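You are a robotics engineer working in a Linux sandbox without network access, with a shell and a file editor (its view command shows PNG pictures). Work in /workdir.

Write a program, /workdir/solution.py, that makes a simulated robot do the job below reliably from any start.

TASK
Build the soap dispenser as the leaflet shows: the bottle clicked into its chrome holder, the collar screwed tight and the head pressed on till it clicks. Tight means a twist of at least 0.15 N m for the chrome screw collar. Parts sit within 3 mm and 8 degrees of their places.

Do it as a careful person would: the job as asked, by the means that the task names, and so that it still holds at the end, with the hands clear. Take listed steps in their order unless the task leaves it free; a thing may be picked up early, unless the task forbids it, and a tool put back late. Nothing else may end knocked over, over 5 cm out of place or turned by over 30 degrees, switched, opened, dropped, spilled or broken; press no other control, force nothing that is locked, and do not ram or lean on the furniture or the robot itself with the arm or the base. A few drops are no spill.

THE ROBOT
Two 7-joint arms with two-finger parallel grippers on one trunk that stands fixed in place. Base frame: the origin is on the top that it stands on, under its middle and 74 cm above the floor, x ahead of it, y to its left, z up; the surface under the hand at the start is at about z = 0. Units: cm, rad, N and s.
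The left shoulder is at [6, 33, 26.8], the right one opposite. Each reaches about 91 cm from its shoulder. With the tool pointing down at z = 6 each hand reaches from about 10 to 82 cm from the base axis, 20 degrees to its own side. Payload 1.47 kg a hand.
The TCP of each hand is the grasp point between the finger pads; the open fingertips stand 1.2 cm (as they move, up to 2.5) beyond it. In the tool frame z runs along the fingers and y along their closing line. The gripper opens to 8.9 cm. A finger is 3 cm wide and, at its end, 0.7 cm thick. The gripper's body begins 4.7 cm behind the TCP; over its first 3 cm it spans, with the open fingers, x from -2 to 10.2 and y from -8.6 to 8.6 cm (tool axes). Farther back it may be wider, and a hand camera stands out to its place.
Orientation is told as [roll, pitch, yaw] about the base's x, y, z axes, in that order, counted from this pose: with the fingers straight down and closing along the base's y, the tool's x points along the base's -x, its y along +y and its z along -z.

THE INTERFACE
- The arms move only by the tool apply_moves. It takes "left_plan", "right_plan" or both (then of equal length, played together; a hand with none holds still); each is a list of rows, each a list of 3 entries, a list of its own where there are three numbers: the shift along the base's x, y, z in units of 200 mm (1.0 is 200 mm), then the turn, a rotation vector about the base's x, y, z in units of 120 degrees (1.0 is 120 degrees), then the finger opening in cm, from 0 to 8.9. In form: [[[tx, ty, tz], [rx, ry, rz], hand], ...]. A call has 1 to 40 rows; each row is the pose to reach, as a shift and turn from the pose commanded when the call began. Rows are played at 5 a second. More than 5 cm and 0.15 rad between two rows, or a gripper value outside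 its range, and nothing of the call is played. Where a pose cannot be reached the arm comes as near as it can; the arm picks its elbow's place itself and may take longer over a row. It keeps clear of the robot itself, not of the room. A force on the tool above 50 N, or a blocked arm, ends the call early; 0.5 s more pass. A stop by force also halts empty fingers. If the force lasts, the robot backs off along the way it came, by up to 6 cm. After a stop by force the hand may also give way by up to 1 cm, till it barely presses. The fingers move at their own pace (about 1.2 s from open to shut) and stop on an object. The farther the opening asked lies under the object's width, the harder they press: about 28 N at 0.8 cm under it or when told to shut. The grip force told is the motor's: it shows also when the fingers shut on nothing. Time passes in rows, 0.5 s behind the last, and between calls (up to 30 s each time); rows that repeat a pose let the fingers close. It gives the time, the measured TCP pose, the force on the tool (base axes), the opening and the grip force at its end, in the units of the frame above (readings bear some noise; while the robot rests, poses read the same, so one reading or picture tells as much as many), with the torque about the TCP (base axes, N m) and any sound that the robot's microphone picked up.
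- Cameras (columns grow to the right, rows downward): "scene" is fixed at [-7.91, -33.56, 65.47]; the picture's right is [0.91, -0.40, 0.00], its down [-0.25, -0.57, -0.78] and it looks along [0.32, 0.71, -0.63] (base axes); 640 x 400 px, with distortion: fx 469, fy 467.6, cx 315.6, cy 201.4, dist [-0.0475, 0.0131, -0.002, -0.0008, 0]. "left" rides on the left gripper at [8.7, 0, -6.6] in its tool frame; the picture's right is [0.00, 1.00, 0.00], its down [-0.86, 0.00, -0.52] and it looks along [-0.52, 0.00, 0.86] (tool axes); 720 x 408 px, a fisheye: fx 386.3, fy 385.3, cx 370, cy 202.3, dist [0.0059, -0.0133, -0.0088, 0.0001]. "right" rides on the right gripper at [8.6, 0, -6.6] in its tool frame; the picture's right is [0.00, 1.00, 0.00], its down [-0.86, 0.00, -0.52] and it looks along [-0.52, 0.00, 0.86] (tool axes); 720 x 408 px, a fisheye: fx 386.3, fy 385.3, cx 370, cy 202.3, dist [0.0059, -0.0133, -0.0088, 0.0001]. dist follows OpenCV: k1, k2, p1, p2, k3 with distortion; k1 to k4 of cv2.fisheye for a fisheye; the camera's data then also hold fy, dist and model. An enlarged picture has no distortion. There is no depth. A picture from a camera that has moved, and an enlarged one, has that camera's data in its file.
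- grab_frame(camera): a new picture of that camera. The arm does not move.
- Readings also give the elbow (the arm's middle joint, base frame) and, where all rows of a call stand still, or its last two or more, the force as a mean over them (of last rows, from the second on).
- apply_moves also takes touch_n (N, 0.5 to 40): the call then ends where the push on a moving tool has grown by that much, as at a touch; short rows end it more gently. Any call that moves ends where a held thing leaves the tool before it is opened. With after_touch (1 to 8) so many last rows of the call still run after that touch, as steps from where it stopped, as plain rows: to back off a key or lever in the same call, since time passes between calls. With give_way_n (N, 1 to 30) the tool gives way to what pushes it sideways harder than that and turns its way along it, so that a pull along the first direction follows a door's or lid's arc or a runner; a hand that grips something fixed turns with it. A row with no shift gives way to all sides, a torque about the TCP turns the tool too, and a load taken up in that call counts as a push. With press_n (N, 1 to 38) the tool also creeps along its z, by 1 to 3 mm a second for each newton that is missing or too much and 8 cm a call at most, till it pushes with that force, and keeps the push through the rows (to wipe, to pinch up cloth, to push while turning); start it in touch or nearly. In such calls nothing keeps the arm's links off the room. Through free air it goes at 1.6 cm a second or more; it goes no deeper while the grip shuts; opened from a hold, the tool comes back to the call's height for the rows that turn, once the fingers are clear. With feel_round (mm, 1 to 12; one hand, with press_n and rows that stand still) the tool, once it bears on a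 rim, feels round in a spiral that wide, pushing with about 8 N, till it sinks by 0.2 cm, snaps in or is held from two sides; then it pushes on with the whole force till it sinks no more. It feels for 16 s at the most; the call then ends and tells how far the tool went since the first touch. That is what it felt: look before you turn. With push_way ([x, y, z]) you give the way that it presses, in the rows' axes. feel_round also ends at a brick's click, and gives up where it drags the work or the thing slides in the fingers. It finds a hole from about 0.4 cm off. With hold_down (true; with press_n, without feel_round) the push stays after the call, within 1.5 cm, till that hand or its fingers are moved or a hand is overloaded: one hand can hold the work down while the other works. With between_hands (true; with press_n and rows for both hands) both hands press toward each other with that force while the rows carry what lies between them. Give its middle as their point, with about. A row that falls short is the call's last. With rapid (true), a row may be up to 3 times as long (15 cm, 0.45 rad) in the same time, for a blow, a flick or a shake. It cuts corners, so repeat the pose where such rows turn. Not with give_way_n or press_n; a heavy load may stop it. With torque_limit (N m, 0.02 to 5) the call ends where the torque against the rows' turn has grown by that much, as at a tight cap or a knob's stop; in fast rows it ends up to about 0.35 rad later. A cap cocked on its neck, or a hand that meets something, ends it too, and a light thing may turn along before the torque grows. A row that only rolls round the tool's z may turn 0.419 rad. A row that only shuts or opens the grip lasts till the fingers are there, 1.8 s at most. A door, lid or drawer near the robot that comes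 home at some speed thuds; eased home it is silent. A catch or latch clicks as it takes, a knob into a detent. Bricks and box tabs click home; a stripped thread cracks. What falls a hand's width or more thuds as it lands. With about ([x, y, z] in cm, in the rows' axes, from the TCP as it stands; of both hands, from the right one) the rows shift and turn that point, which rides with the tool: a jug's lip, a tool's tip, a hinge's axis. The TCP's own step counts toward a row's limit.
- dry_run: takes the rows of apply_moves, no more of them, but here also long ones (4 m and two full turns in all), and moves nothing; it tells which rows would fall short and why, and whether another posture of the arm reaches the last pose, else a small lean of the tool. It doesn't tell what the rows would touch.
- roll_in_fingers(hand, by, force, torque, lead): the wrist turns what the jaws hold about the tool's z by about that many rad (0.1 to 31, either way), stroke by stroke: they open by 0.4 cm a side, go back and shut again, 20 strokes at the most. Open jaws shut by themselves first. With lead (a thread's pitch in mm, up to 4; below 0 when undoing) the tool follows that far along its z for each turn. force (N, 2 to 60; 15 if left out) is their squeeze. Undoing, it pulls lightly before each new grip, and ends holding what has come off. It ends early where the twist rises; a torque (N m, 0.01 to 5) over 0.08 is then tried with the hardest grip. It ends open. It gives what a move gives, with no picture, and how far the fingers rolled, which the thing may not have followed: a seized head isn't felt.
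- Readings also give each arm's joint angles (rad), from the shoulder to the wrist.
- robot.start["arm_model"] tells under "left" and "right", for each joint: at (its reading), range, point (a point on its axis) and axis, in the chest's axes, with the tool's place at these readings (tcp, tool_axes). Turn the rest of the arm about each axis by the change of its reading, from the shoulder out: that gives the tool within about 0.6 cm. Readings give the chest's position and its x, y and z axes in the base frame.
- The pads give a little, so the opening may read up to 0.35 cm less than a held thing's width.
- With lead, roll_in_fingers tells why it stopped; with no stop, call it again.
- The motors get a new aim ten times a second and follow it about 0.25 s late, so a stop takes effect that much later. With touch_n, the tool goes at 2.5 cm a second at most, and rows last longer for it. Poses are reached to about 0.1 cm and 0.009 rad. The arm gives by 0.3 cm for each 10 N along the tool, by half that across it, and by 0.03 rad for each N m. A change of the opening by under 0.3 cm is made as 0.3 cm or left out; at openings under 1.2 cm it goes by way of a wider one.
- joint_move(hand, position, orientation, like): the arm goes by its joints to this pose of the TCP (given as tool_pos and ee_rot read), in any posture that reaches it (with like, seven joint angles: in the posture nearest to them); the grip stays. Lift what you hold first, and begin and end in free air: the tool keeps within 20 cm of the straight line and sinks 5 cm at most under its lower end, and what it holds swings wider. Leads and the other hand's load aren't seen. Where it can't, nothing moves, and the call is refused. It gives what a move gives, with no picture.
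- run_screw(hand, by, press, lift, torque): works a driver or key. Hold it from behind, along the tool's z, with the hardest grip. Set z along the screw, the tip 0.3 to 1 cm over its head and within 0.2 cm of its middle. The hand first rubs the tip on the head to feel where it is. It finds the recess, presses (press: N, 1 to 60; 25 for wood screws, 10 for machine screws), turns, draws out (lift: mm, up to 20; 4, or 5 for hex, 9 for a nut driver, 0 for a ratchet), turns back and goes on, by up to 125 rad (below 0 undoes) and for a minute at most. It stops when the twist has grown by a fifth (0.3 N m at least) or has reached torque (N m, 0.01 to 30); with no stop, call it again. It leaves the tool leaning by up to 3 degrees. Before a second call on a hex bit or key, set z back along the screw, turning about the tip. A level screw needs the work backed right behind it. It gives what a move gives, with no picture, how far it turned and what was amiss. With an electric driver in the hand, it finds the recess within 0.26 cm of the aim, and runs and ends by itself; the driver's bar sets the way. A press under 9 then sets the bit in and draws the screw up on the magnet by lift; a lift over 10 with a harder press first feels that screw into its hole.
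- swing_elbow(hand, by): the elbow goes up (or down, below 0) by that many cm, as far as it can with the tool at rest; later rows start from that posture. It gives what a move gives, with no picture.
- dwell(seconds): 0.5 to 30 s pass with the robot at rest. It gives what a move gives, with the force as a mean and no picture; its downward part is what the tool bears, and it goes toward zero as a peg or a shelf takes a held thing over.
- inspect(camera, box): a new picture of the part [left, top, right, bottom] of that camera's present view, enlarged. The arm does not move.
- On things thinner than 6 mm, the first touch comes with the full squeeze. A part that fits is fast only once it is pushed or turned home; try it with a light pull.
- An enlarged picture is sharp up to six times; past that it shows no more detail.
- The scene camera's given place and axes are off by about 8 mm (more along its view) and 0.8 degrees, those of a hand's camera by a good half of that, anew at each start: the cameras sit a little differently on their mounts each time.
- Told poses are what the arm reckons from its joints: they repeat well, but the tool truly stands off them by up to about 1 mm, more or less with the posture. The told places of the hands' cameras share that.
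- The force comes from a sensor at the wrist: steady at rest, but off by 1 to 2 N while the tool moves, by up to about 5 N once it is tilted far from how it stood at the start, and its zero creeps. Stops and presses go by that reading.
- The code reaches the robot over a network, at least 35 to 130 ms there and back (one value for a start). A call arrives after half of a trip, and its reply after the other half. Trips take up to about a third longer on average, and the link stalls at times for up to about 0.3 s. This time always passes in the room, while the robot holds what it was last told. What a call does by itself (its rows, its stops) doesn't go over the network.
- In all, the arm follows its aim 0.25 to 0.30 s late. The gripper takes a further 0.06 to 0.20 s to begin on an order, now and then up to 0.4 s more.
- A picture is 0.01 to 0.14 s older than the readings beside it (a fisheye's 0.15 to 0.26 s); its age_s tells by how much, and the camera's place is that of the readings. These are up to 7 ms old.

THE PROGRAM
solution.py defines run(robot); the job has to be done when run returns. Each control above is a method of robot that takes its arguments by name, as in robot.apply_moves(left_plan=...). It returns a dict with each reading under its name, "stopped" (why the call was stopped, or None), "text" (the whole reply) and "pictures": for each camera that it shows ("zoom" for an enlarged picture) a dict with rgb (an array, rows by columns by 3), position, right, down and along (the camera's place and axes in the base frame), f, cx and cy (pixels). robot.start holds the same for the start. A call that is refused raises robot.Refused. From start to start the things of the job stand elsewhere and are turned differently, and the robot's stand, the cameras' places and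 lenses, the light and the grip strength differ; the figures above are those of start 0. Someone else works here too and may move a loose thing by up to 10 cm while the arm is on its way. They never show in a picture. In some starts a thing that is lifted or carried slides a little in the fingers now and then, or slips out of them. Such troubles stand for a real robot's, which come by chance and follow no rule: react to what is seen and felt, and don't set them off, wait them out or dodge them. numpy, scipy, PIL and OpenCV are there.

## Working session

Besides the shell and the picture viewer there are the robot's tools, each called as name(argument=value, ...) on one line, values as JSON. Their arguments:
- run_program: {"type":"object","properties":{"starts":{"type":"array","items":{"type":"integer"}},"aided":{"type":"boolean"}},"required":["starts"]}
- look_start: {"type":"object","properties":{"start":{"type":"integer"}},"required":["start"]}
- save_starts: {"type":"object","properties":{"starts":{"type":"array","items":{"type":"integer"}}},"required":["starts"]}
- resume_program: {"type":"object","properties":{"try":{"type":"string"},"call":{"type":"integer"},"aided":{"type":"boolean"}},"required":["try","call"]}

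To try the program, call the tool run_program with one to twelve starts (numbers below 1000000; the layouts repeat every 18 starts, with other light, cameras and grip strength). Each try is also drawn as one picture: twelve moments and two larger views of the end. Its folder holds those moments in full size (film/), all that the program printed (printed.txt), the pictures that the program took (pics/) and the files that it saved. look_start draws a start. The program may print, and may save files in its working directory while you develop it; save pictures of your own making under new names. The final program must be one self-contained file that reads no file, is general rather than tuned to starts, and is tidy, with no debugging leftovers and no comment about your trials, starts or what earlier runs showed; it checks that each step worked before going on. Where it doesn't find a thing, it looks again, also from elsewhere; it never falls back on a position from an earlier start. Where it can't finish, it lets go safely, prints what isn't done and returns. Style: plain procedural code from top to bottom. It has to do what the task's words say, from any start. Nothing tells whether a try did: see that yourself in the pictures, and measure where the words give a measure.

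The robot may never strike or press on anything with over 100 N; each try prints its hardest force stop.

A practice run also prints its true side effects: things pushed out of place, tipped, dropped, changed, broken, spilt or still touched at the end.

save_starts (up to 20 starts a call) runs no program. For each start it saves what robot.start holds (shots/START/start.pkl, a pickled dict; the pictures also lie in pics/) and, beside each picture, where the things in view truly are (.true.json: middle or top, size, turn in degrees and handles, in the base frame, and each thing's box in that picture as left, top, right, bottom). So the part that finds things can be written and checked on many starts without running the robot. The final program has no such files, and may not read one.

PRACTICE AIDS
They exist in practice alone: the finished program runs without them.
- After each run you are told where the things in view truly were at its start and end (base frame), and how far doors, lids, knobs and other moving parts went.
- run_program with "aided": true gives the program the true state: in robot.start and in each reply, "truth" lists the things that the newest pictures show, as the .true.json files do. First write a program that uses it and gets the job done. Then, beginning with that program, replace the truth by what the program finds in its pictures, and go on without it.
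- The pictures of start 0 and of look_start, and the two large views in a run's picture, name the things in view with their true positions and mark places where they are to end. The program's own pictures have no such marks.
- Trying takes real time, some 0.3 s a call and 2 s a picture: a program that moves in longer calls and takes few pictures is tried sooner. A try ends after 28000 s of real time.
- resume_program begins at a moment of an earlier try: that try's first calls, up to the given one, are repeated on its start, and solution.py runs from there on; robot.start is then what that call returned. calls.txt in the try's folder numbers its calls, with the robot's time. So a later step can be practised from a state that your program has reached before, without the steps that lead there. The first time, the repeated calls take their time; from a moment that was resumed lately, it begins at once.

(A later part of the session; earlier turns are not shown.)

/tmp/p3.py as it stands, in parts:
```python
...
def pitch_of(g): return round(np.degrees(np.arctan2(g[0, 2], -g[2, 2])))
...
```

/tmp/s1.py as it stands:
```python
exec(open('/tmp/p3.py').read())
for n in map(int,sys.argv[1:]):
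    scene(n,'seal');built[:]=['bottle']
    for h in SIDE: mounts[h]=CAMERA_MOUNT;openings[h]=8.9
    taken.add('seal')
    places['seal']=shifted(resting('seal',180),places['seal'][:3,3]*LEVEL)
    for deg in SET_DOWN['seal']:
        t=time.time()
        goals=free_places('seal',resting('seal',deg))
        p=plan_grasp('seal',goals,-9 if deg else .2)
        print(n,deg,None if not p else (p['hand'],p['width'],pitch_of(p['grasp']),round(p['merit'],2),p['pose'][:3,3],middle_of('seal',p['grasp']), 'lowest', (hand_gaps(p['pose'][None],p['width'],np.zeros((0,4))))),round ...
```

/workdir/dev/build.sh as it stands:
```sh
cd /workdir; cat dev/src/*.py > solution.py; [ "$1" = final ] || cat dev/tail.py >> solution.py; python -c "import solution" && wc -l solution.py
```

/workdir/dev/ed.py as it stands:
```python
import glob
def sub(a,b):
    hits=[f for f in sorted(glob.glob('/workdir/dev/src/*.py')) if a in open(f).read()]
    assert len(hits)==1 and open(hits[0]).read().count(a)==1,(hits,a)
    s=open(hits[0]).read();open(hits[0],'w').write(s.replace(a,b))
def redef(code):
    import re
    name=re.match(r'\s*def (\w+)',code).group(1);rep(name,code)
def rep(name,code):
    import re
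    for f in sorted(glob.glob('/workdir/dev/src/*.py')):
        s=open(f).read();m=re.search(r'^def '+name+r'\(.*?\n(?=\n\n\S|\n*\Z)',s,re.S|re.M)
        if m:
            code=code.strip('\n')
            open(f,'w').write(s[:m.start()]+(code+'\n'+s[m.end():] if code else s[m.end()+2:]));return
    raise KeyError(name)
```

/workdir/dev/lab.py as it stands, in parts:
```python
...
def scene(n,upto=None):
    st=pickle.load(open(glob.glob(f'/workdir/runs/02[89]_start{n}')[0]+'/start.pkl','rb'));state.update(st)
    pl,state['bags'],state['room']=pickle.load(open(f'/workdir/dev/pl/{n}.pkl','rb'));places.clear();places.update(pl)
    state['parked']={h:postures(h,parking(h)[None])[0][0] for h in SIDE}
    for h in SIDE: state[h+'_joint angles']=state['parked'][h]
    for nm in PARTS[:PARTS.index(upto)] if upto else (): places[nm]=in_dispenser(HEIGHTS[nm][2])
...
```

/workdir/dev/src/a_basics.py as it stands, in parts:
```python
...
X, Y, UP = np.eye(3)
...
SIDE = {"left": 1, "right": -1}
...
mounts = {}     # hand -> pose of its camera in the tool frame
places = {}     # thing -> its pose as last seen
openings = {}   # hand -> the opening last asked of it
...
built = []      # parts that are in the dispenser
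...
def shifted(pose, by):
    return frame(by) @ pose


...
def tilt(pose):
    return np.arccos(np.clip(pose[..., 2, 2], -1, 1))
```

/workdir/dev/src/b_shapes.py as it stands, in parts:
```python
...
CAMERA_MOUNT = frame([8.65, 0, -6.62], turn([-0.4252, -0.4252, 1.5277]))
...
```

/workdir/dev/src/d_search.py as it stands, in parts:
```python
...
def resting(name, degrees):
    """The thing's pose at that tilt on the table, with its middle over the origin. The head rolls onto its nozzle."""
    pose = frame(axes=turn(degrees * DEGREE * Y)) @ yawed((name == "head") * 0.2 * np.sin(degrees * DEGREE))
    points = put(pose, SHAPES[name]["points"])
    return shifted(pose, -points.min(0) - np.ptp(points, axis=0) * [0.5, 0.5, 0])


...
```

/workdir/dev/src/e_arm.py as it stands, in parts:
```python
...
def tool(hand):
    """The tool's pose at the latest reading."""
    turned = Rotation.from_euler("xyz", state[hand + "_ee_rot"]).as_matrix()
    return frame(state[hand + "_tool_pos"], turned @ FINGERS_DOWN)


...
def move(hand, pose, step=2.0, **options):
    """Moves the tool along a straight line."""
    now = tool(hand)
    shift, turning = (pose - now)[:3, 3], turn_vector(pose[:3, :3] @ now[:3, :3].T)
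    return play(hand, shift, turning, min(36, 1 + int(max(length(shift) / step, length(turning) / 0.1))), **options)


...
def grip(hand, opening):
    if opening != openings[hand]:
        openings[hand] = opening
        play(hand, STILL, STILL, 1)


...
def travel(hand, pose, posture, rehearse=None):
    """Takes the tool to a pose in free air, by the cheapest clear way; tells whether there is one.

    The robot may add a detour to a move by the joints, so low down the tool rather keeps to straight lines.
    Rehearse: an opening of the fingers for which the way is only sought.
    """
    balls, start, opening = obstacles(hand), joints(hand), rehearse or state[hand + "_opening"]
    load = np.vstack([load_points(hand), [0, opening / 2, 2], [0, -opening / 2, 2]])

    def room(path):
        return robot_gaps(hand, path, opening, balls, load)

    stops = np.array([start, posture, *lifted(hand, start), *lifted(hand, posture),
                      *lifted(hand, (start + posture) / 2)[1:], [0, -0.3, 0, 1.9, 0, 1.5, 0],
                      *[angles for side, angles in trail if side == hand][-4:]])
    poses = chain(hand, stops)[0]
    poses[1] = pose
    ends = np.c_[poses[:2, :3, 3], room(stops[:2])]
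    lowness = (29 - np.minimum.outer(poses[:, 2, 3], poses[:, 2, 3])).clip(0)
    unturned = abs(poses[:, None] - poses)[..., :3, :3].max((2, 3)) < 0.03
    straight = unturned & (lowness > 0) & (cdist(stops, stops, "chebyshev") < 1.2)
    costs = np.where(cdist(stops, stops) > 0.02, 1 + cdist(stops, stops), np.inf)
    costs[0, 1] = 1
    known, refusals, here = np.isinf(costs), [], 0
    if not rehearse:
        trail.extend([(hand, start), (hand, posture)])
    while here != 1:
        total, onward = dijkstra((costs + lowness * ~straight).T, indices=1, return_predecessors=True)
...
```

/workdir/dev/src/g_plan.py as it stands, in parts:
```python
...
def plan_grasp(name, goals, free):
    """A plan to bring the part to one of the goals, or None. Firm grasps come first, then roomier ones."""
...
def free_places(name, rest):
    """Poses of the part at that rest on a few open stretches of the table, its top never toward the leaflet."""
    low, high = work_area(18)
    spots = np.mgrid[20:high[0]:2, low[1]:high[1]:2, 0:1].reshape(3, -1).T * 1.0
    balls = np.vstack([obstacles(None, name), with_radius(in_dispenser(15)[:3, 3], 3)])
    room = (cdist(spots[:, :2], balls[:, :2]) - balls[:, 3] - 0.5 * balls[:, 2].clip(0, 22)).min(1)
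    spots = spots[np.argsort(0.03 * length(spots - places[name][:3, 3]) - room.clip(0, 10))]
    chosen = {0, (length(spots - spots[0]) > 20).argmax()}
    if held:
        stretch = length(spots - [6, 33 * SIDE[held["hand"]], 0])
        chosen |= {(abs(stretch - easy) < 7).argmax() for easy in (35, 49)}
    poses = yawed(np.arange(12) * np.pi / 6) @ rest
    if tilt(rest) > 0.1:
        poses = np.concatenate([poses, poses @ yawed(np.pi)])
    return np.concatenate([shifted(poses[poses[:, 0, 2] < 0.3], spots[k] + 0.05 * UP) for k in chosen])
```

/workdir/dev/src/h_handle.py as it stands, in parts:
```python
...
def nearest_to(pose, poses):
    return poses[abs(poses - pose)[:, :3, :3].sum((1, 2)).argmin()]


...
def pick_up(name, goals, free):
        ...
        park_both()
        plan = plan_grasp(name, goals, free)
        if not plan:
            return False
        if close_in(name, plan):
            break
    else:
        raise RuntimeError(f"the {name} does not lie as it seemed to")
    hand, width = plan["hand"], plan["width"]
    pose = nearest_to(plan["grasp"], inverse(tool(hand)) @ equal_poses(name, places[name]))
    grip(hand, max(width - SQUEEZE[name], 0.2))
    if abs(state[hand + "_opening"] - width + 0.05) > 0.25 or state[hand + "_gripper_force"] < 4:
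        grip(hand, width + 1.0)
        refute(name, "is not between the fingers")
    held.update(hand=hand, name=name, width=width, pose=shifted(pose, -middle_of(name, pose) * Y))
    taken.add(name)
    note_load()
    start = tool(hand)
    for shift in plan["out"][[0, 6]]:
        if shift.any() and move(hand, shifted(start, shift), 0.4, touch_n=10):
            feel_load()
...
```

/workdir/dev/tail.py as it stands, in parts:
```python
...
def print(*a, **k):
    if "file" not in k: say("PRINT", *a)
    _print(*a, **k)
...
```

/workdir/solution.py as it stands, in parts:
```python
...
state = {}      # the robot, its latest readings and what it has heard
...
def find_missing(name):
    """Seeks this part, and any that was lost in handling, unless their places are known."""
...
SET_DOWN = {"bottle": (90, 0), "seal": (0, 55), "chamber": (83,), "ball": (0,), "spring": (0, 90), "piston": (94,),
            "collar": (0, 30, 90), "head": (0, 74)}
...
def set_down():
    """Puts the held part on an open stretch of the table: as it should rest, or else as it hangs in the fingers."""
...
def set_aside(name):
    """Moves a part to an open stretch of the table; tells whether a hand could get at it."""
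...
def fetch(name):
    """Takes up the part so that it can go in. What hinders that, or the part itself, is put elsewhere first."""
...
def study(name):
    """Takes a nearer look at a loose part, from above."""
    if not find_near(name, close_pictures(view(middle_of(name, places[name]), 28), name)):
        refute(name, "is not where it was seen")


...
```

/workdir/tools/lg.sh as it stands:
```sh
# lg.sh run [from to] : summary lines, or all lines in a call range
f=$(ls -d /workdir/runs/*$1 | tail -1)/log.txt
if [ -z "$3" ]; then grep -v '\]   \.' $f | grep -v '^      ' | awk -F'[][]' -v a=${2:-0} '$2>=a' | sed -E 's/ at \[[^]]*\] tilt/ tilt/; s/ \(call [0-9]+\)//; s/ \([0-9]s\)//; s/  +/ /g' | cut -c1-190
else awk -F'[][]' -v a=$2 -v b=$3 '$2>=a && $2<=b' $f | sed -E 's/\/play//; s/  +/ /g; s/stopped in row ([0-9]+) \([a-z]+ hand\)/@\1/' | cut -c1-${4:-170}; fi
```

```bash
cd /workdir && python - <<'E'
exec(open('/workdir/dev/ed.py').read())
sub('''    """Poses of the part at that rest on a few open stretches of the table, its top never toward the leaflet."""
''','''    """Poses of the part at that rest on a few open stretches of the table, its top never toward the leaflet.

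    A seal on its rim leaves the fingers no room, so it stays a little above the table.
    """
    height = 1.1 if name == "seal" and tilt(rest) > 1.2 else 0.05
''')
sub("spots[k] + 0.05 * UP) for k in chosen])","spots[k] + height * UP) for k in chosen])")
sub('''    hand, width = plan["hand"], plan["width"]
    pose = nearest_to(plan["grasp"]''','''    hand, width = plan["hand"], plan["width"]
    if name == "seal" and width < 3 and tilt(places[name]) > 2.8:
        grip(hand, width + 0.4)    # on its back it offers so little hold that the fingers first rest on its flange
        move(hand, shifted(tool(hand), -0.5 * UP), 0.03, touch_n=2)
    pose = nearest_to(plan["grasp"]''')
sub('''    The robot may add a detour to a move by the joints, so low down the tool rather keeps to straight lines.''',
'''    The robot may add a detour to a move by the joints, so low down an empty hand rather keeps to straight lines.''')
sub('''poses[:, 2, 3])).clip(0)
    unturned''','''poses[:, 2, 3])).clip(0) * (not held)
    unturned''')
E
(python /tmp/s1.py 0 3 5 > /tmp/o1.txt 2>&1 & python /tmp/s1.py 7 10 14 > /tmp/o2.txt 2>&1; wait; cat /tmp/o1.txt /tmp/o2.txt)
```

```text
0 0 None 0
0 55 None 4
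0 78 ('left', 2.96, -120, np.float64(0.33), array([28.496, 32.203,  3.012]), array([-1.575,  0.   ,  2.397]), 'lowest', array([0.458])) 1
3 0 None 0
3 55 None 9
3 78 ('left', 2.96, -120, np.float64(0.4), array([33.682, -7.534,  3.012]), array([-1.575,  0.   ,  2.397]), 'lowest', array([0.458])) 2
5 0 None 0
5 55 None 7
5 78 ('right', 2.96, -120, np.float64(0.38), array([36.024, 14.193,  3.012]), array([-1.575,  0.   ,  2.397]), 'lowest', array([0.458])) 1
7 0 None 0
7 55 None 7
7 78 ('left', 2.96, -120, np.float64(0.39), array([37.962, 13.369,  3.012]), array([-1.575,  0.   ,  2.397]), 'lowest', array([0.458])) 2
10 0 None 0
10 55 None 9
10 78 ('left', 2.96, -120, np.float64(0.4), array([28.618, -7.406,  3.012]), array([-1.575,  0.   ,  2.397]), 'lowest', array([0.458])) 1
14 0 None 0
14 55 None 5
14 78 ('right', 2.96, -120, np.float64(0.38), array([24.753, 15.688,  3.012]), array([-1.575,  0.   ,  2.397]), 'lowest', array([0.458])) 1
```

```bash
cd /workdir && cat > /tmp/s3.py <<'E'
exec(open('/tmp/p3.py').read())
for n in map(int,sys.argv[1:]):
    scene(n);built[:]=[]
    for h in SIDE: mounts[h]=CAMERA_MOUNT;openings[h]=8.9
    for deg in (115,105):
        t=time.time()
        goals=free_places('seal',resting('seal',deg))
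        p=plan_grasp('seal',goals,-9 if deg else .2)
        print(n,deg,None if not p else (p['hand'],p['width'],pitch_of(p['grasp']),round(p['merit'],2)),round(time.time()-t),flush=True)
E
(python /tmp/s3.py 0 3 5 2 > /tmp/o1.txt 2>&1 & python /tmp/s3.py 7 10 14 9 > /tmp/o2.txt 2>&1; wait; cat /tmp/o1.txt /tmp/o2.txt)
```

```text
0 115 None 9
0 105 None 18
3 115 None 19
3 105 ('left', 3.8, 60, np.float64(0.55)) 2
5 115 None 11
5 105 ('left', 3.8, 60, np.float64(0.52)) 5
2 115 None 15
2 105 ('right', 3.8, 60, np.float64(0.54)) 2
7 115 None 18
7 105 ('left', 3.8, 60, np.float64(0.53)) 4
10 115 None 18
10 105 ('left', 3.8, 60, np.float64(0.56)) 1
14 115 None 7
14 105 ('right', 3.8, 60, np.float64(0.19)) 10
9 115 None 10
9 105 ('left', 3.8, 60, np.float64(0.53)) 1
```

```bash
cd /workdir && cat > dev/flip.py <<'E'


# ---- practice only: lays the seal on its back, then has it fetched
_flips = dict(n=0, laid=False)
def build_in(name):
    find_missing("seal")
    if not _flips["laid"]:
        usual, SET_DOWN["seal"] = SET_DOWN["seal"], (105,)
        try:
            print("LAID", set_aside("seal"))
        finally:
            SET_DOWN["seal"] = usual
        _flips["laid"] = True
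        study("seal")
        print("TILT", np.degrees(tilt(places["seal"])).round())
    fetch("seal")
    print("FETCHED")
    set_down()
    _flips["laid"] = False
    _flips["n"] += 1
    if _flips["n"] == 2:
        state["mishaps"] = 10
E
bash dev/build.sh && cat dev/flip.py >> solution.py
```

```text
2217 solution.py
```

run_program(starts=[2,3,5,7,9,10], aided=true)

```text
start 2: the program ran to its end; ended at 370 s after 500 calls; force stops 0; side effects: none; picture: runs/049_start2/film.png
truly, at the start (base frame, cm): blue neck seal middle [31.8, 38.0, 0.5], turned 35.0 degrees; white pump chamber middle [31.3, 16.8, 1.0], turned -66.0 degrees; steel valve ball middle [18.3, 3.8, 2.5], turned -110.0 degrees; steel pump spring middle [13.3, -11.2, 2.1], turned -146.0 degrees; green pump piston middle [21.6, -0.5, 4.2], turned -110.0 degrees; frosted square bottle middle [25.9, 56.6, 2.9], turned 61.0 degrees; chrome screw collar middle [4.7, 18.1, 1.7], turned 142.0 degrees; chrome pump head middle [13.7, 14.1, 1.4], turned -136.0 degrees; wash bag middle [38.5, 74.1, 6.3], turned -6.0 degrees; leaflet middle [50.6, 27.2, 13.3], turned -91.0 degrees; pump parts board middle [18.1, -3.6, 4.4], turned -110.0 degrees; wash bag middle [38.4, -31.8, 6.3], turned 6.0 degrees
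truly, at the end (base frame, cm): blue neck seal middle [36.0, -6.9, 0.5], turned 79.0 degrees; white pump chamber middle [31.3, 16.8, 1.0], turned -66.0 degrees; steel valve ball middle [18.3, 3.8, 2.5], turned -110.0 degrees; steel pump spring middle [13.3, -11.2, 2.1], turned -146.0 degrees; green pump piston middle [21.6, -0.5, 4.2], turned -110.0 degrees; frosted square bottle middle [25.9, 56.6, 2.9], turned 61.0 degrees; chrome screw collar middle [4.7, 18.1, 1.7], turned 142.0 degrees; chrome pump head middle [13.7, 14.1, 1.4], turned -136.0 degrees; wash bag middle [38.4, -31.8, 6.3], turned 6.0 degrees
LAID True
TILT 180.0
FETCHED
LAID True
TILT 0.0
FETCHED
Not done: bottle, seal, chamber, ball, spring, piston, collar, head

start 3: the program ran to its end; ended at 378 s after 639 calls; force stops 0; side effects: none; picture: runs/049_start3/film.png
truly, at the start (base frame, cm): blue neck seal middle [33.0, -8.3, 0.5], turned -1.0 degrees; white pump chamber middle [23.4, -11.7, 0.9], turned 47.0 degrees; steel valve ball middle [18.0, -37.7, 2.5], turned -62.0 degrees; steel pump spring middle [19.7, -2.8, 1.3], turned -49.0 degrees; green pump piston middle [23.4, -38.0, 4.2], turned -62.0 degrees; frosted square bottle middle [35.6, -21.7, 2.9], turned -60.0 degrees; chrome screw collar middle [29.7, 18.6, 1.7], turned 14.0 degrees; chrome pump head middle [28.4, -30.5, 1.4], turned -88.0 degrees; leaflet middle [55.0, -15.1, 13.3], turned -90.0 degrees; pump parts board middle [23.4, -42.8, 4.4], turned -62.0 degrees; wash bag middle [38.4, -71.8, 6.3], turned 6.0 degrees; wash bag middle [38.5, 34.1, 6.3], turned -6.0 degrees
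truly, at the end (base frame, cm): blue neck seal middle [34.1, -3.0, 0.5], turned 175.0 degrees; white pump chamber middle [23.4, -11.7, 0.9], turned 47.0 degrees; steel valve ball middle [18.0, -37.7, 2.5], turned -62.0 degrees; steel pump spring middle [19.7, -2.8, 1.3], turned -49.0 degrees; green pump piston middle [23.4, -38.0, 4.2], turned -62.0 degrees; frosted square bottle middle [35.6, -21.7, 2.9], turned -60.0 degrees; chrome screw collar middle [29.7, 18.6, 1.7], turned 14.0 degrees; chrome pump head middle [28.4, -30.5, 1.4], turned -88.0 degrees; wash bag middle [38.5, 34.1, 6.3], turned -6.0 degrees; pump parts board middle [23.4, -42.8, 4.4], turned -62.0 degrees
LAID True
TILT 180.0
FETCHED
LAID True
TILT 0.0
FETCHED
Not done: bottle, seal, chamber, ball, spring, piston, collar, head

start 5: the program ran to its end; ended at 514 s after 732 calls; force stops 0; side effects: none; picture: runs/049_start5/film.png
truly, at the start (base frame, cm): blue neck seal middle [37.1, 13.6, 0.5], turned -9.0 degrees; white pump chamber middle [26.4, 3.2, 1.3], turned -42.0 degrees; steel valve ball middle [17.9, -1.1, 2.5], turned -94.0 degrees; steel pump spring middle [26.5, 11.0, 1.3], turned 81.0 degrees; green pump piston middle [22.3, -4.2, 4.2], turned -94.0 degrees; frosted square bottle middle [29.2, 21.5, 2.9], turned 145.0 degrees; chrome screw collar middle [20.7, 32.1, 1.7], turned 86.0 degrees; chrome pump head middle [7.7, -23.0, 1.4], turned 70.0 degrees; leaflet middle [53.3, 13.8, 13.3], turned -85.0 degrees; pump parts board middle [19.8, -8.2, 4.4], turned -94.0 degrees; wash bag middle [38.5, 64.1, 6.3], turned -6.0 degrees
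truly, at the end (base frame, cm): blue neck seal middle [36.0, -13.0, 0.5], turned -122.0 degrees; white pump chamber middle [26.4, 3.2, 1.3], turned -42.0 degrees; steel valve ball middle [17.9, -1.1, 2.5], turned -94.0 degrees; steel pump spring middle [26.5, 11.0, 1.3], turned 81.0 degrees; green pump piston middle [22.3, -4.2, 4.2], turned -94.0 degrees; frosted square bottle middle [29.2, 21.5, 2.9], turned 145.0 degrees; chrome screw collar middle [20.7, 32.1, 1.7], turned 86.0 degrees; chrome pump head middle [7.7, -23.0, 1.4], turned 70.0 degrees; wash bag middle [38.4, -41.8, 6.3], turned 6.0 degrees
LAID True
TILT 180.0
FETCHED
LAID True
TILT 180.0
FETCHED
Not done: bottle, seal, chamber, ball, spring, piston, collar, head

start 7: the program ran to its end; ended at 363 s after 593 calls; force stops 0; side effects: none; picture: runs/049_start7/film.png
truly, at the start (base frame, cm): blue neck seal middle [38.4, 14.5, 0.5], turned -30.0 degrees; white pump chamber middle [23.8, 0.7, 1.0], turned 109.0 degrees; steel valve ball middle [10.6, -7.5, 2.5], turned -50.0 degrees; steel pump spring middle [8.0, 4.1, 1.3], turned -145.0 degrees; green pump piston middle [16.0, -6.7, 4.2], turned -50.0 degrees; frosted square bottle middle [31.5, 30.8, 2.9], turned -162.0 degrees; chrome screw collar middle [15.9, 22.0, 1.7], turned 84.0 degrees; chrome pump head middle [28.2, 16.6, 1.4], turned -13.0 degrees; leaflet middle [54.6, 10.8, 13.3], turned -93.0 degrees; pump parts board middle [16.9, -11.4, 4.4], turned -50.0 degrees
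truly, at the end (base frame, cm): blue neck seal middle [34.0, -5.0, 0.5], turned -24.0 degrees; white pump chamber middle [23.8, 0.7, 1.0], turned 109.0 degrees; steel valve ball middle [10.6, -7.5, 2.5], turned -50.0 degrees; steel pump spring middle [8.0, 4.1, 1.3], turned -145.0 degrees; green pump piston middle [16.0, -6.7, 4.2], turned -50.0 degrees; frosted square bottle middle [31.5, 30.8, 2.9], turned -162.0 degrees; chrome screw collar middle [15.9, 22.0, 1.7], turned 84.0 degrees; chrome pump head middle [28.2, 16.6, 1.4], turned -13.0 degrees; wash bag middle [38.4, -41.8, 6.3], turned 6.0 degrees
LAID True
TILT 0.0
FETCHED
LAID True
TILT 180.0
FETCHED
Not done: bottle, seal, chamber, ball, spring, piston, collar, head

start 9: the program ran to its end; ended at 351 s after 318 calls; force stops 0; side effects: none; picture: runs/049_start9/film.png
truly, at the start (base frame, cm): blue neck seal middle [14.2, 56.7, 0.5], turned -112.0 degrees; white pump chamber middle [17.1, 31.0, 1.0], turned 153.0 degrees; steel valve ball middle [20.3, 10.5, 2.5], turned -123.0 degrees; steel pump spring middle [19.5, 3.5, 2.1], turned -19.0 degrees; green pump piston middle [22.6, 5.6, 4.2], turned -123.0 degrees; frosted square bottle middle [30.2, 36.0, 2.9], turned -97.0 degrees; chrome screw collar middle [43.3, 52.3, 1.7], turned -100.0 degrees; chrome pump head middle [12.4, 20.2, 1.4], turned 45.0 degrees; leaflet middle [54.1, 15.4, 13.3], turned -86.0 degrees; wash bag middle [43.4, -26.8, 6.3], turned 6.0 degrees; pump parts board middle [18.5, 3.3, 4.4], turned -123.0 degrees
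truly, at the end (base frame, cm): blue neck seal middle [33.9, -2.0, 0.5], turned -160.0 degrees; white pump chamber middle [17.1, 31.0, 1.0], turned 153.0 degrees; steel valve ball middle [20.3, 10.5, 2.5], turned -123.0 degrees; steel pump spring middle [19.5, 3.5, 2.1], turned -19.0 degrees; green pump piston middle [22.6, 5.6, 4.2], turned -123.0 degrees; frosted square bottle middle [30.2, 36.0, 2.9], turned -97.0 degrees; chrome screw collar middle [43.3, 52.3, 1.7], turned -100.0 degrees; chrome pump head middle [12.4, 20.2, 1.4], turned 45.0 degrees
Mishap: the seal has slipped out of the fingers
LAID True
TILT 0.0
FETCHED
LAID True
TILT 0.0
FETCHED
Not done: bottle, seal, chamber, ball, spring, piston, collar, head

start 10: the program ran to its end; ended at 810 s after 1339 calls; force stops 0; side effects: none; picture: runs/049_start10/film.png
truly, at the start (base frame, cm): blue neck seal middle [27.5, -8.0, 0.5], turned -19.0 degrees; white pump chamber middle [17.5, -37.8, 1.0], turned 165.0 degrees; steel valve ball middle [28.6, -31.3, 2.5], turned -95.0 degrees; steel pump spring middle [16.4, -18.7, 1.3], turned -139.0 degrees; green pump piston middle [32.9, -34.5, 4.2], turned -95.0 degrees; frosted square bottle middle [38.2, 12.0, 2.9], turned 57.0 degrees; chrome screw collar middle [24.4, 12.5, 1.7], turned -99.0 degrees; chrome pump head middle [42.1, -49.2, 1.4], turned 94.0 degrees; wash bag middle [48.4, -71.8, 6.3], turned 6.0 degrees; pump parts board middle [30.3, -38.5, 4.4], turned -95.0 degrees; leaflet middle [62.4, -32.0, 13.3], turned -99.0 degrees; wash bag middle [48.5, 34.1, 6.3], turned -6.0 degrees
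truly, at the end (base frame, cm): blue neck seal middle [46.0, -5.1, 0.5], turned 137.0 degrees; white pump chamber middle [17.5, -37.8, 1.0], turned 165.0 degrees; steel valve ball middle [28.6, -31.3, 2.5], turned -95.0 degrees; steel pump spring middle [16.4, -18.7, 1.3], turned -139.0 degrees; green pump piston middle [32.9, -34.5, 4.2], turned -95.0 degrees; frosted square bottle middle [38.2, 12.0, 2.9], turned 57.0 degrees; chrome screw collar middle [24.4, 12.5, 1.7], turned -99.0 degrees; chrome pump head middle [42.1, -49.2, 1.4], turned 94.0 degrees; pump parts board middle [30.3, -38.5, 4.4], turned -95.0 degrees
LAID True
TILT 180.0
Mishap: the seal has slipped out of the fingers
FETCHED
LAID True
TILT 180.0
Mishap: the seal has slipped out of the fingers
FETCHED
Not done: bottle, seal, chamber, ball, spring, piston, collar, head
```

```bash
cd /workdir; bash tools/lg.sh 049_start10 | cut -c1-170 | grep -v "close_in\|comb\|fit_mount" | head -90
```

```text
[35] survey 
[55] plan_grasp seal goalz 3.2 left pitch 60 width 3.8 merit 0.56 at [28.43 -7.45 3.01] way [0. 0. 8.]
[63] find_near score 0.67 seal tilt 0.0 | TRUE [27.5, -8.0, 0.5] tilt 0 yaw -19.0 err [-0.02 -0.03 -0.05]
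[70] note_load in tool [-1.62 0.01 2.25] seal tilt 0.1 | TRUE [27.4, -8.0, 0.5] tilt 0 yaw -19.0 err [ 0.03 0.01 -0.04]
[73] measure_load scores [0.63] in tool [-1.62 0.01 2.25] seal tilt 0.0 | TRUE [27.4, -8.0, 8.5] tilt 0 yaw -19.0 err [ 0.01 0.02 -0.01]
[80] measure_load scores [0.56] in tool [-1.62 0.01 2.25] seal tilt 104.8 | TRUE [46.1, -5.0, 7.5] tilt 105 yaw -102.0 err [-0.05 -0.04 -0.08]
[85] PRINT LAID True
[96] find_near score 0.62 seal tilt 180.0 | TRUE [43.9, -5.2, 0.5] tilt 180 yaw -132.0 err [ 0.09 0.04 -0.05]
[96] PRINT TILT 180.0
[99] plan_grasp seal goalz 11.8 NONE
[107] find_near score 0.58 seal tilt 180.0 | TRUE [43.9, -5.2, 0.5] tilt 180 yaw -132.0 err [ 0.08 0.06 -0.05]
[110] plan_grasp seal goalz 11.8 NONE
[110] plan_grasp seal goalz 0.1 NONE
[318] plan_grasp seal goalz 1.3 NONE (10s)
[327] plan_grasp seal goalz 2.8 right pitch -120 width 2.96 merit 0.40 at [44.31 -6.38 3.01] way [0. 0. 8.]
[335] find_near score 0.65 seal tilt 180.0 | TRUE [43.9, -5.2, 0.5] tilt 180 yaw -132.0 err [ 0.01 0.09 -0.05]
[344] note_load in tool [-1.45 0.01 2.35] seal tilt 179.9 | TRUE [43.9, -5.2, 0.5] tilt 180 yaw -132.0 err [-0. 0.11 -0.03]
[347] measure_load scores [0.55] in tool [-1.45 0.01 2.35] seal tilt 180.0 | TRUE [43.9, -5.2, 8.4] tilt 180 yaw -132.0 err [-0.03 0.06 -0.02]
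[348] measure_load scores [0.55] in tool [-1.45 0.01 2.35] seal tilt 180.0 | TRUE [43.9, -5.2, 8.4] tilt 180 yaw -132.0 err [-0.03 0.06 -0.02]
[349] measure_load scores [0.55] in tool [-1.45 0.01 2.35] seal tilt 180.0 | TRUE [43.9, -5.2, 8.4] tilt 180 yaw -132.0 err [-0.03 0.06 -0.02]
[353] measure_load scores [0.57] in tool [-1.45 0.01 2.35] seal tilt 78.0 | TRUE [20.0, -57.0, 7.0] tilt 78 yaw 82.0 err [ 0.07 -0.02 -0.01]
[355] PRINT Mishap: the seal has slipped out of the fingers
[382] survey 
[392] plan_grasp seal goalz 11.8 right pitch 0 width 3.8 merit 1.95 at [ 19.25 -56.82 2.8 ] way [0. 0. 8.]
[400] find_near score 0.62 seal tilt 180.0 | TRUE [19.2, -57.0, 0.5] tilt 180 yaw 123.0 err [ 0.05 -0.04 -0.05]
[403] plan_grasp seal goalz 11.8 NONE
[412] find_near score 0.64 seal tilt 180.0 | TRUE [19.2, -57.0, 0.5] tilt 180 yaw 123.0 err [ 0.04 -0.03 -0.05]
[415] plan_grasp seal goalz 11.8 NONE
[415] plan_grasp seal goalz 0.1 NONE
[519] plan_grasp seal goalz 1.3 NONE
[536] plan_grasp seal goalz 2.8 right pitch -120 width 2.96 merit 0.33 at [ 20.48 -56.69 3.01] way [0. 0. 8.]
[544] find_near score 0.62 seal tilt 180.0 | TRUE [19.2, -57.0, 0.5] tilt 180 yaw 123.0 err [ 0.09 -0.02 -0.05]
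[553] note_load in tool [-1.41 0.01 2.35] seal tilt 179.9 | TRUE [19.2, -57.0, 0.5] tilt 180 yaw 123.0 err [ 0.1 -0.03 -0.03]
[556] measure_load scores [0.56] in tool [-1.41 0.01 2.35] seal tilt 180.0 | TRUE [19.3, -57.0, 8.4] tilt 180 yaw 123.0 err [ 0.06 -0.02 0.07]
[557] measure_load scores [0.56] in tool [-1.41 0.01 2.35] seal tilt 180.0 | TRUE [19.3, -57.0, 8.4] tilt 180 yaw 123.0 err [ 0.06 -0.02 0.07]
[558] measure_load scores [0.56] in tool [-1.41 0.01 2.35] seal tilt 180.0 | TRUE [19.3, -57.0, 8.4] tilt 180 yaw 123.0 err [ 0.06 -0.02 0.07]
[562] measure_load scores [0.56] in tool [-1.41 0. 2.39] seal tilt 78.1 | TRUE [46.0, -5.1, 7.0] tilt 78 yaw 177.0 err [0.01 0.03 0. ]
[579] plan_grasp seal goalz 11.8 right pitch 50 width 3.8 merit 1.58 at [45.97 -2.75 4.13] way [0. 0. 8.]
[587] find_near score 0.67 seal tilt 0.0 | TRUE [46.1, -6.5, 0.5] tilt 0 yaw 116.0 err [ 0.06 -0.01 -0.05]
[599] plan_grasp seal goalz 11.8 right pitch 0 width 3.8 merit 2.02 at [46.16 -6.51 2.8 ] way [0. 0. 8.]
[606] find_near score 0.60 seal tilt 0.0 | TRUE [46.1, -6.5, 0.5] tilt 0 yaw 116.0 err [ 0.01 0.02 -0.05]
[613] note_load in tool [-0.02 0. 2.25] seal tilt 0.1 | TRUE [46.0, -6.6, 0.5] tilt 0 yaw 116.0 err [ 0.03 0.09 -0. ]
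[615] PRINT FETCHED
[616] measure_load scores [0.53] in tool [-0.02 0. 2.25] seal tilt 0.4 | TRUE [46.1, -6.7, 8.4] tilt 1 yaw 116.0 err [-0.03 0.1 0.06]
[619] measure_load scores [0.52] in tool [-0.02 0. 2.25] seal tilt 0.1 | TRUE [46.0, -5.1, 4.5] tilt 1 yaw 131.0 err [0.01 0.04 0.07]
[640] plan_grasp seal goalz 3.2 right pitch 60 width 3.8 merit 0.58 at [46.3 -6.16 3.03] way [0. 0. 8.]
[647] find_near score 0.66 seal tilt 0.0 | TRUE [46.0, -5.1, 0.5] tilt 0 yaw 131.0 err [-0.01 0.09 -0.03]
[654] note_load in tool [-1.64 -0. 2.3 ] seal tilt 0.0 | TRUE [46.0, -5.0, 0.5] tilt 0 yaw 131.0 err [ 0.02 0.05 -0.05]
[657] measure_load scores [0.55] in tool [-1.64 -0. 2.3 ] seal tilt 0.0 | TRUE [46.1, -5.1, 8.5] tilt 0 yaw 131.0 err [-0.07 0.14 0.02]
[659] REFUSED joint_move it found no way there; nothing moved
[662] measure_load scores [0.5] in tool [-1.64 -0. 2.3 ] seal tilt 105.1 | TRUE [46.0, -5.1, 7.1] tilt 105 yaw 28.0 err [-0.04 0.12 0.08]
[667] PRINT LAID True
[678] find_near score 0.65 seal tilt 180.0 | TRUE [46.2, -7.2, 0.5] tilt 180 yaw 71.0 err [ 0.1 -0.02 -0.05]
[678] PRINT TILT 180.0
[681] plan_grasp seal goalz 11.8 NONE
[689] find_near score 0.67 seal tilt 180.0 | TRUE [46.2, -7.2, 0.5] tilt 180 yaw 71.0 err [ 0.09 -0. -0.05]
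[692] plan_grasp seal goalz 11.8 NONE
[692] plan_grasp seal goalz 0.1 NONE
[922] plan_grasp seal goalz 1.3 NONE (11s)
[931] plan_grasp seal goalz 2.8 left pitch -120 width 2.96 merit 0.39 at [46.93 -6.09 3.01] way [0. 0. 8.]
[939] find_near score 0.68 seal tilt 180.0 | TRUE [46.2, -7.2, 0.5] tilt 180 yaw 71.0 err [ 0.03 -0.01 -0.05]
[948] note_load in tool [-1.36 -0. 2.37] seal tilt 180.0 | TRUE [46.2, -7.2, 0.5] tilt 180 yaw 71.0 err [-0.03 -0.01 -0.03]
[949] PRINT Mishap: the seal has slipped out of the fingers
[972] survey 
[982] plan_grasp seal goalz 11.8 right pitch 0 width 3.8 merit 2.02 at [45.62 -7.83 2.8 ] way [0. 0. 8.]
[990] find_near score 0.63 seal tilt 180.0 | TRUE [46.2, -7.2, 0.5] tilt 180 yaw 71.0 err [-0.34 -0.33 -0.05]
[993] plan_grasp seal goalz 11.8 NONE
[1002] find_near score 0.61 seal tilt 180.0 | TRUE [46.2, -7.2, 0.5] tilt 180 yaw 71.0 err [-0.3 -0.3 -0.05]
[1005] plan_grasp seal goalz 11.8 NONE
[1005] plan_grasp seal goalz 0.1 NONE
[1231] plan_grasp seal goalz 1.3 NONE (11s)
[1244] plan_grasp seal goalz 2.8 right pitch -120 width 2.96 merit 0.39 at [46.23 -8.74 3.01] way [0. 0. 8.]
[1252] find_near score 0.65 seal tilt 180.0 | TRUE [46.2, -7.2, 0.5] tilt 180 yaw 71.0 err [-0.37 -0.28 -0.05]
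[1261] note_load in tool [-1.42 0.01 2.35] seal tilt 180.0 | TRUE [45.9, -7.5, 0.5] tilt 180 yaw 71.0 err [-0.02 0.05 -0.02]
[1264] measure_load scores [0.53] in tool [-1.42 0.01 2.35] seal tilt 179.9 | TRUE [45.9, -7.5, 8.4] tilt 180 yaw 71.0 err [-0.05 0.06 0.03]
[1265] measure_load scores [0.53] in tool [-1.42 0.01 2.35] seal tilt 179.9 | TRUE [45.9, -7.5, 8.4] tilt 180 yaw 71.0 err [-0.05 0.06 0.03]
[1266] measure_load scores [0.52] in tool [-1.42 0.01 2.35] seal tilt 179.9 | TRUE [45.9, -7.5, 8.4] tilt 180 yaw 71.0 err [-0.05 0.06 0.03]
[1269] REFUSED joint_move it found no way there; nothing moved
[1272] measure_load scores [0.58] in tool [-1.42 0.01 2.35] seal tilt 78.0 | TRUE [46.0, -5.2, 7.0] tilt 78 yaw 162.0 err [0.03 0.1 0. ]
[1291] plan_grasp seal goalz 11.8 right pitch 50 width 3.8 merit 1.57 at [45.98 -2.79 4.11] way [0. 0. 8.]
[1299] find_near score 0.62 seal tilt 0.0 | TRUE [45.9, -6.4, 0.5] tilt 0 yaw 120.0 err [ 0.08 0.02 -0.05]
[1311] plan_grasp seal goalz 11.8 right pitch 0 width 3.8 merit 2.02 at [45.98 -6.38 2.8 ] way [0. 0. 8.]
[1318] find_near score 0.59 seal tilt 0.0 | TRUE [45.9, -6.4, 0.5] tilt 0 yaw 120.0 err [ 0.05 0.04 -0.05]
[1325] note_load in tool [0.04 0. 2.34] seal tilt 0.3 | TRUE [45.9, -6.4, 0.5] tilt 0 yaw 120.0 err [0.01 0.1 0.01]
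[1327] PRINT FETCHED
[1328] measure_load scores [0.53] in tool [0.04 0. 2.34] seal tilt 0.3 | TRUE [45.9, -6.3, 8.4] tilt 0 yaw 122.0 err [0.05 0.04 0.1 ]
[1331] measure_load scores [0.51] in tool [0.04 0. 2.34] seal tilt 0.2 | TRUE [46.0, -5.0, 4.5] tilt 0 yaw 137.0 err [0.05 0.04 0.11]
[1339] PRINT Not done: bottle, seal, chamber, ball, spring, piston, collar, head
[1339] END cpu 144 real 953
```

```bash
cd /workdir && for s in 2 3 5 7 10; do echo == $s; grep -c "pitch -1[23]0" runs/049_start$s/log.txt; grep -A2 "pick_up/move.*'touch_n': 2}" runs/049_start$s/log.txt | sed -E 's/  +/ /g' | cut -c1-200; done
```

```text
== 2
1
[310] . pick_up/move/play r [36.31, -3.62, 2.83] F [0.3, -0.2, 0.8] Mz 0.06 o 3.36 0.0 {'touch_n': 2} stopped in row 11 (right hand): TOUCH as 
[311] . pick_up/grip/play r [36.31, -3.63, 2.85] F [0.3, -0.3, 0.5] Mz 0.02 o 3.0 17.8 
[312] note_load in tool [-1.36 0.01 2.4 ] seal at [35.33 -2.64 0.47] tilt 179.9 | TRUE [35.3, -2.6, 0.5] tilt 180 yaw -2.0 (call 312) err [ 0.03 -0.04 -0.03] (0s)
== 3
1
[373] . pick_up/move/play l [34.83, 0.67, 2.83] F [-0.1, 0.0, -0.2] Mz 0.01 o 3.37 0.4 {'touch_n': 2} stopped in row 8 (left hand): TOUCH as w 
[374] . pick_up/grip/play l [34.85, 0.67, 2.86] F [0.3, -0.6, -0.5] Mz -0.06 o 2.9 15.9 
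[375] note_load in tool [-1.37 0.01 2.38] seal at [34.16 -0.5 0.48] tilt 180.0 | TRUE [34.2, -0.5, 0.5] tilt 180 yaw 138.0 (call 375) err [-0.04 0. -0.02] (0s)
== 5
2
[313] . pick_up/move/play r [37.01, -11.65, 2.81] F [-0.4, -0.5, 0.3] Mz -0.11 o 3.4 0.2 {'touch_n': 2} stopped in row 10 (right hand): TOUCH as 
[314] . pick_up/grip/play r [37.01, -11.65, 2.83] F [-0.6, -0.3, 0.1] Mz -0.11 o 3.0 18.0 
[315] note_load in tool [-1.41 0.01 2.3 ] seal at [ 36.09 -10.73 0.47] tilt 180.0 | TRUE [36.1, -10.7, 0.5] tilt 180 yaw -21.0 (call 315) err [-0.01 -0.03 -0.03] (0s)
--
[648] . pick_up/move/play l [36.21, -15.68, 2.82] F [-2.4, 0.5, -1.6] Mz 0.31 o 3.36 0.1 {'touch_n': 2} stopped in row 8 (left hand): TOUCH as w 
[649] . pick_up/grip/play l [36.22, -15.69, 2.85] F [-2.2, 0.6, -1.7] Mz 0.31 o 2.95 18.4 
[650] note_load in tool [-1.38 -0.01 2.36] seal at [ 35.88 -17.01 0.48] tilt 179.9 | TRUE [35.8, -17.0, 0.5] tilt 180 yaw 156.0 (call 650) err [ 0.08 -0.01 -0.02] (0s)
== 7
1
[516] . pick_up/move/play r [34.48, -3.81, 2.84] F [-1.6, 0.4, 0.1] Mz -0.15 o 3.4 0.0 {'touch_n': 2} stopped in row 7 (right hand): TOUCH as 
[517] . pick_up/grip/play r [34.49, -3.82, 2.86] F [-1.5, 0.3, 0.0] Mz -0.15 o 2.95 17.4 
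[518] note_load in tool [-1.43 -0.01 2.31] seal at [33.86 -2.69 0.47] tilt 180.0 | TRUE [33.8, -2.7, 0.5] tilt 180 yaw 45.0 (call 518) err [ 0.06 0.01 -0.03] (0s)
== 10
4
[342] . pick_up/move/play r [44.24, -6.35, 2.88] F [0.4, 0.1, 0.5] Mz 0.04 o 3.35 0.0 {'touch_n': 2} stopped in row 8 (right hand): TOUCH as 
[343] . pick_up/grip/play r [44.23, -6.36, 2.9] F [0.4, 0.1, 0.7] Mz 0.04 o 2.92 16.6 
[344] note_load in tool [-1.45 0.01 2.35] seal at [43.9 -5.09 0.47] tilt 179.9 | TRUE [43.9, -5.2, 0.5] tilt 180 yaw -132.0 (call 344) err [-0. 0.11 -0.03] (0s)
--
[551] . pick_up/move/play r [20.59, -56.7, 2.85] F [-0.2, 0.4, 0.8] Mz 0.07 o 3.32 0.2 {'touch_n': 2} stopped in row 11 (right hand): TOUCH as 
[552] . pick_up/grip/play r [20.59, -56.69, 2.87] F [-0.1, 0.3, 0.7] Mz 0.05 o 3.0 16.5 
[553] note_load in tool [-1.41 0.01 2.35] seal at [ 19.3 -57.03 0.47] tilt 179.9 | TRUE [19.2, -57.0, 0.5] tilt 180 yaw 123.0 (call 553) err [ 0.1 -0.03 -0.03] (0s)
--
[946] . pick_up/move/play l [46.85, -6.03, 2.81] F [-0.3, -0.3, 0.4] Mz -0.04 o 3.4 0.1 {'touch_n': 2} stopped in row 8 (left hand): TOUCH as w 
[947] . pick_up/grip/play l [46.86, -6.03, 2.83] F [-0.6, -0.4, 0.5] Mz 0.0 o 2.92 17.9 
[948] note_load in tool [-1.36 -0. 2.37] seal at [46.17 -7.21 0.47] tilt 180.0 | TRUE [46.2, -7.2, 0.5] tilt 180 yaw 71.0 (call 948) err [-0.03 -0.01 -0.03] (0s)
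--
[1259] . pick_up/move/play r [46.23, -8.74, 2.85] F [-0.9, -0.1, 1.1] Mz -0.1 o 3.32 0.1 {'touch_n': 2} stopped in row 7 (right hand): TOUCH as 
[1260] . pick_up/grip/play r [46.23, -8.74, 2.88] F [-0.9, 0.1, 0.7] Mz -0.1 o 2.92 16.0 
[1261] note_load in tool [-1.42 0.01 2.35] seal at [45.88 -7.45 0.48] tilt 180.0 | TRUE [45.9, -7.5, 0.5] tilt 180 yaw 71.0 (call 1261) err [-0.02 0.05 -0.02] (0s)
```

```bash
cd /workdir && cp -r dev/src dev/src_bak8 && bash dev/build.sh && grep -l "slipped" runs/04[4-6]*/log.txt | wc -l; ls -d runs/04[4-6]* | wc -l; grep -h "Mishap" runs/04[4-6]*/log.txt | sed -E 's/^\[[0-9]+\] PRINT //' | cut -c1-70 | sort | uniq -c | sort -rn
```

```text
2217 solution.py
4
33
      6 Mishap: the bottle is not where it was seen
      5 Mishap: the bottle is not on the dispenser
      2 Mishap: the hand has stopped short of the head
      1 Mishap: the spring has slipped out of the fingers
      1 Mishap: the seal has slipped out of the fingers
      1 Mishap: the right hand cannot come down on the dispenser
      1 Mishap: the head does not go in as it is held
      1 Mishap: the chamber has slipped out of the fingers
      1 Mishap: the bottle has slipped out of the fingers
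      1 Mishap: the bottle does not go in as it is held
```

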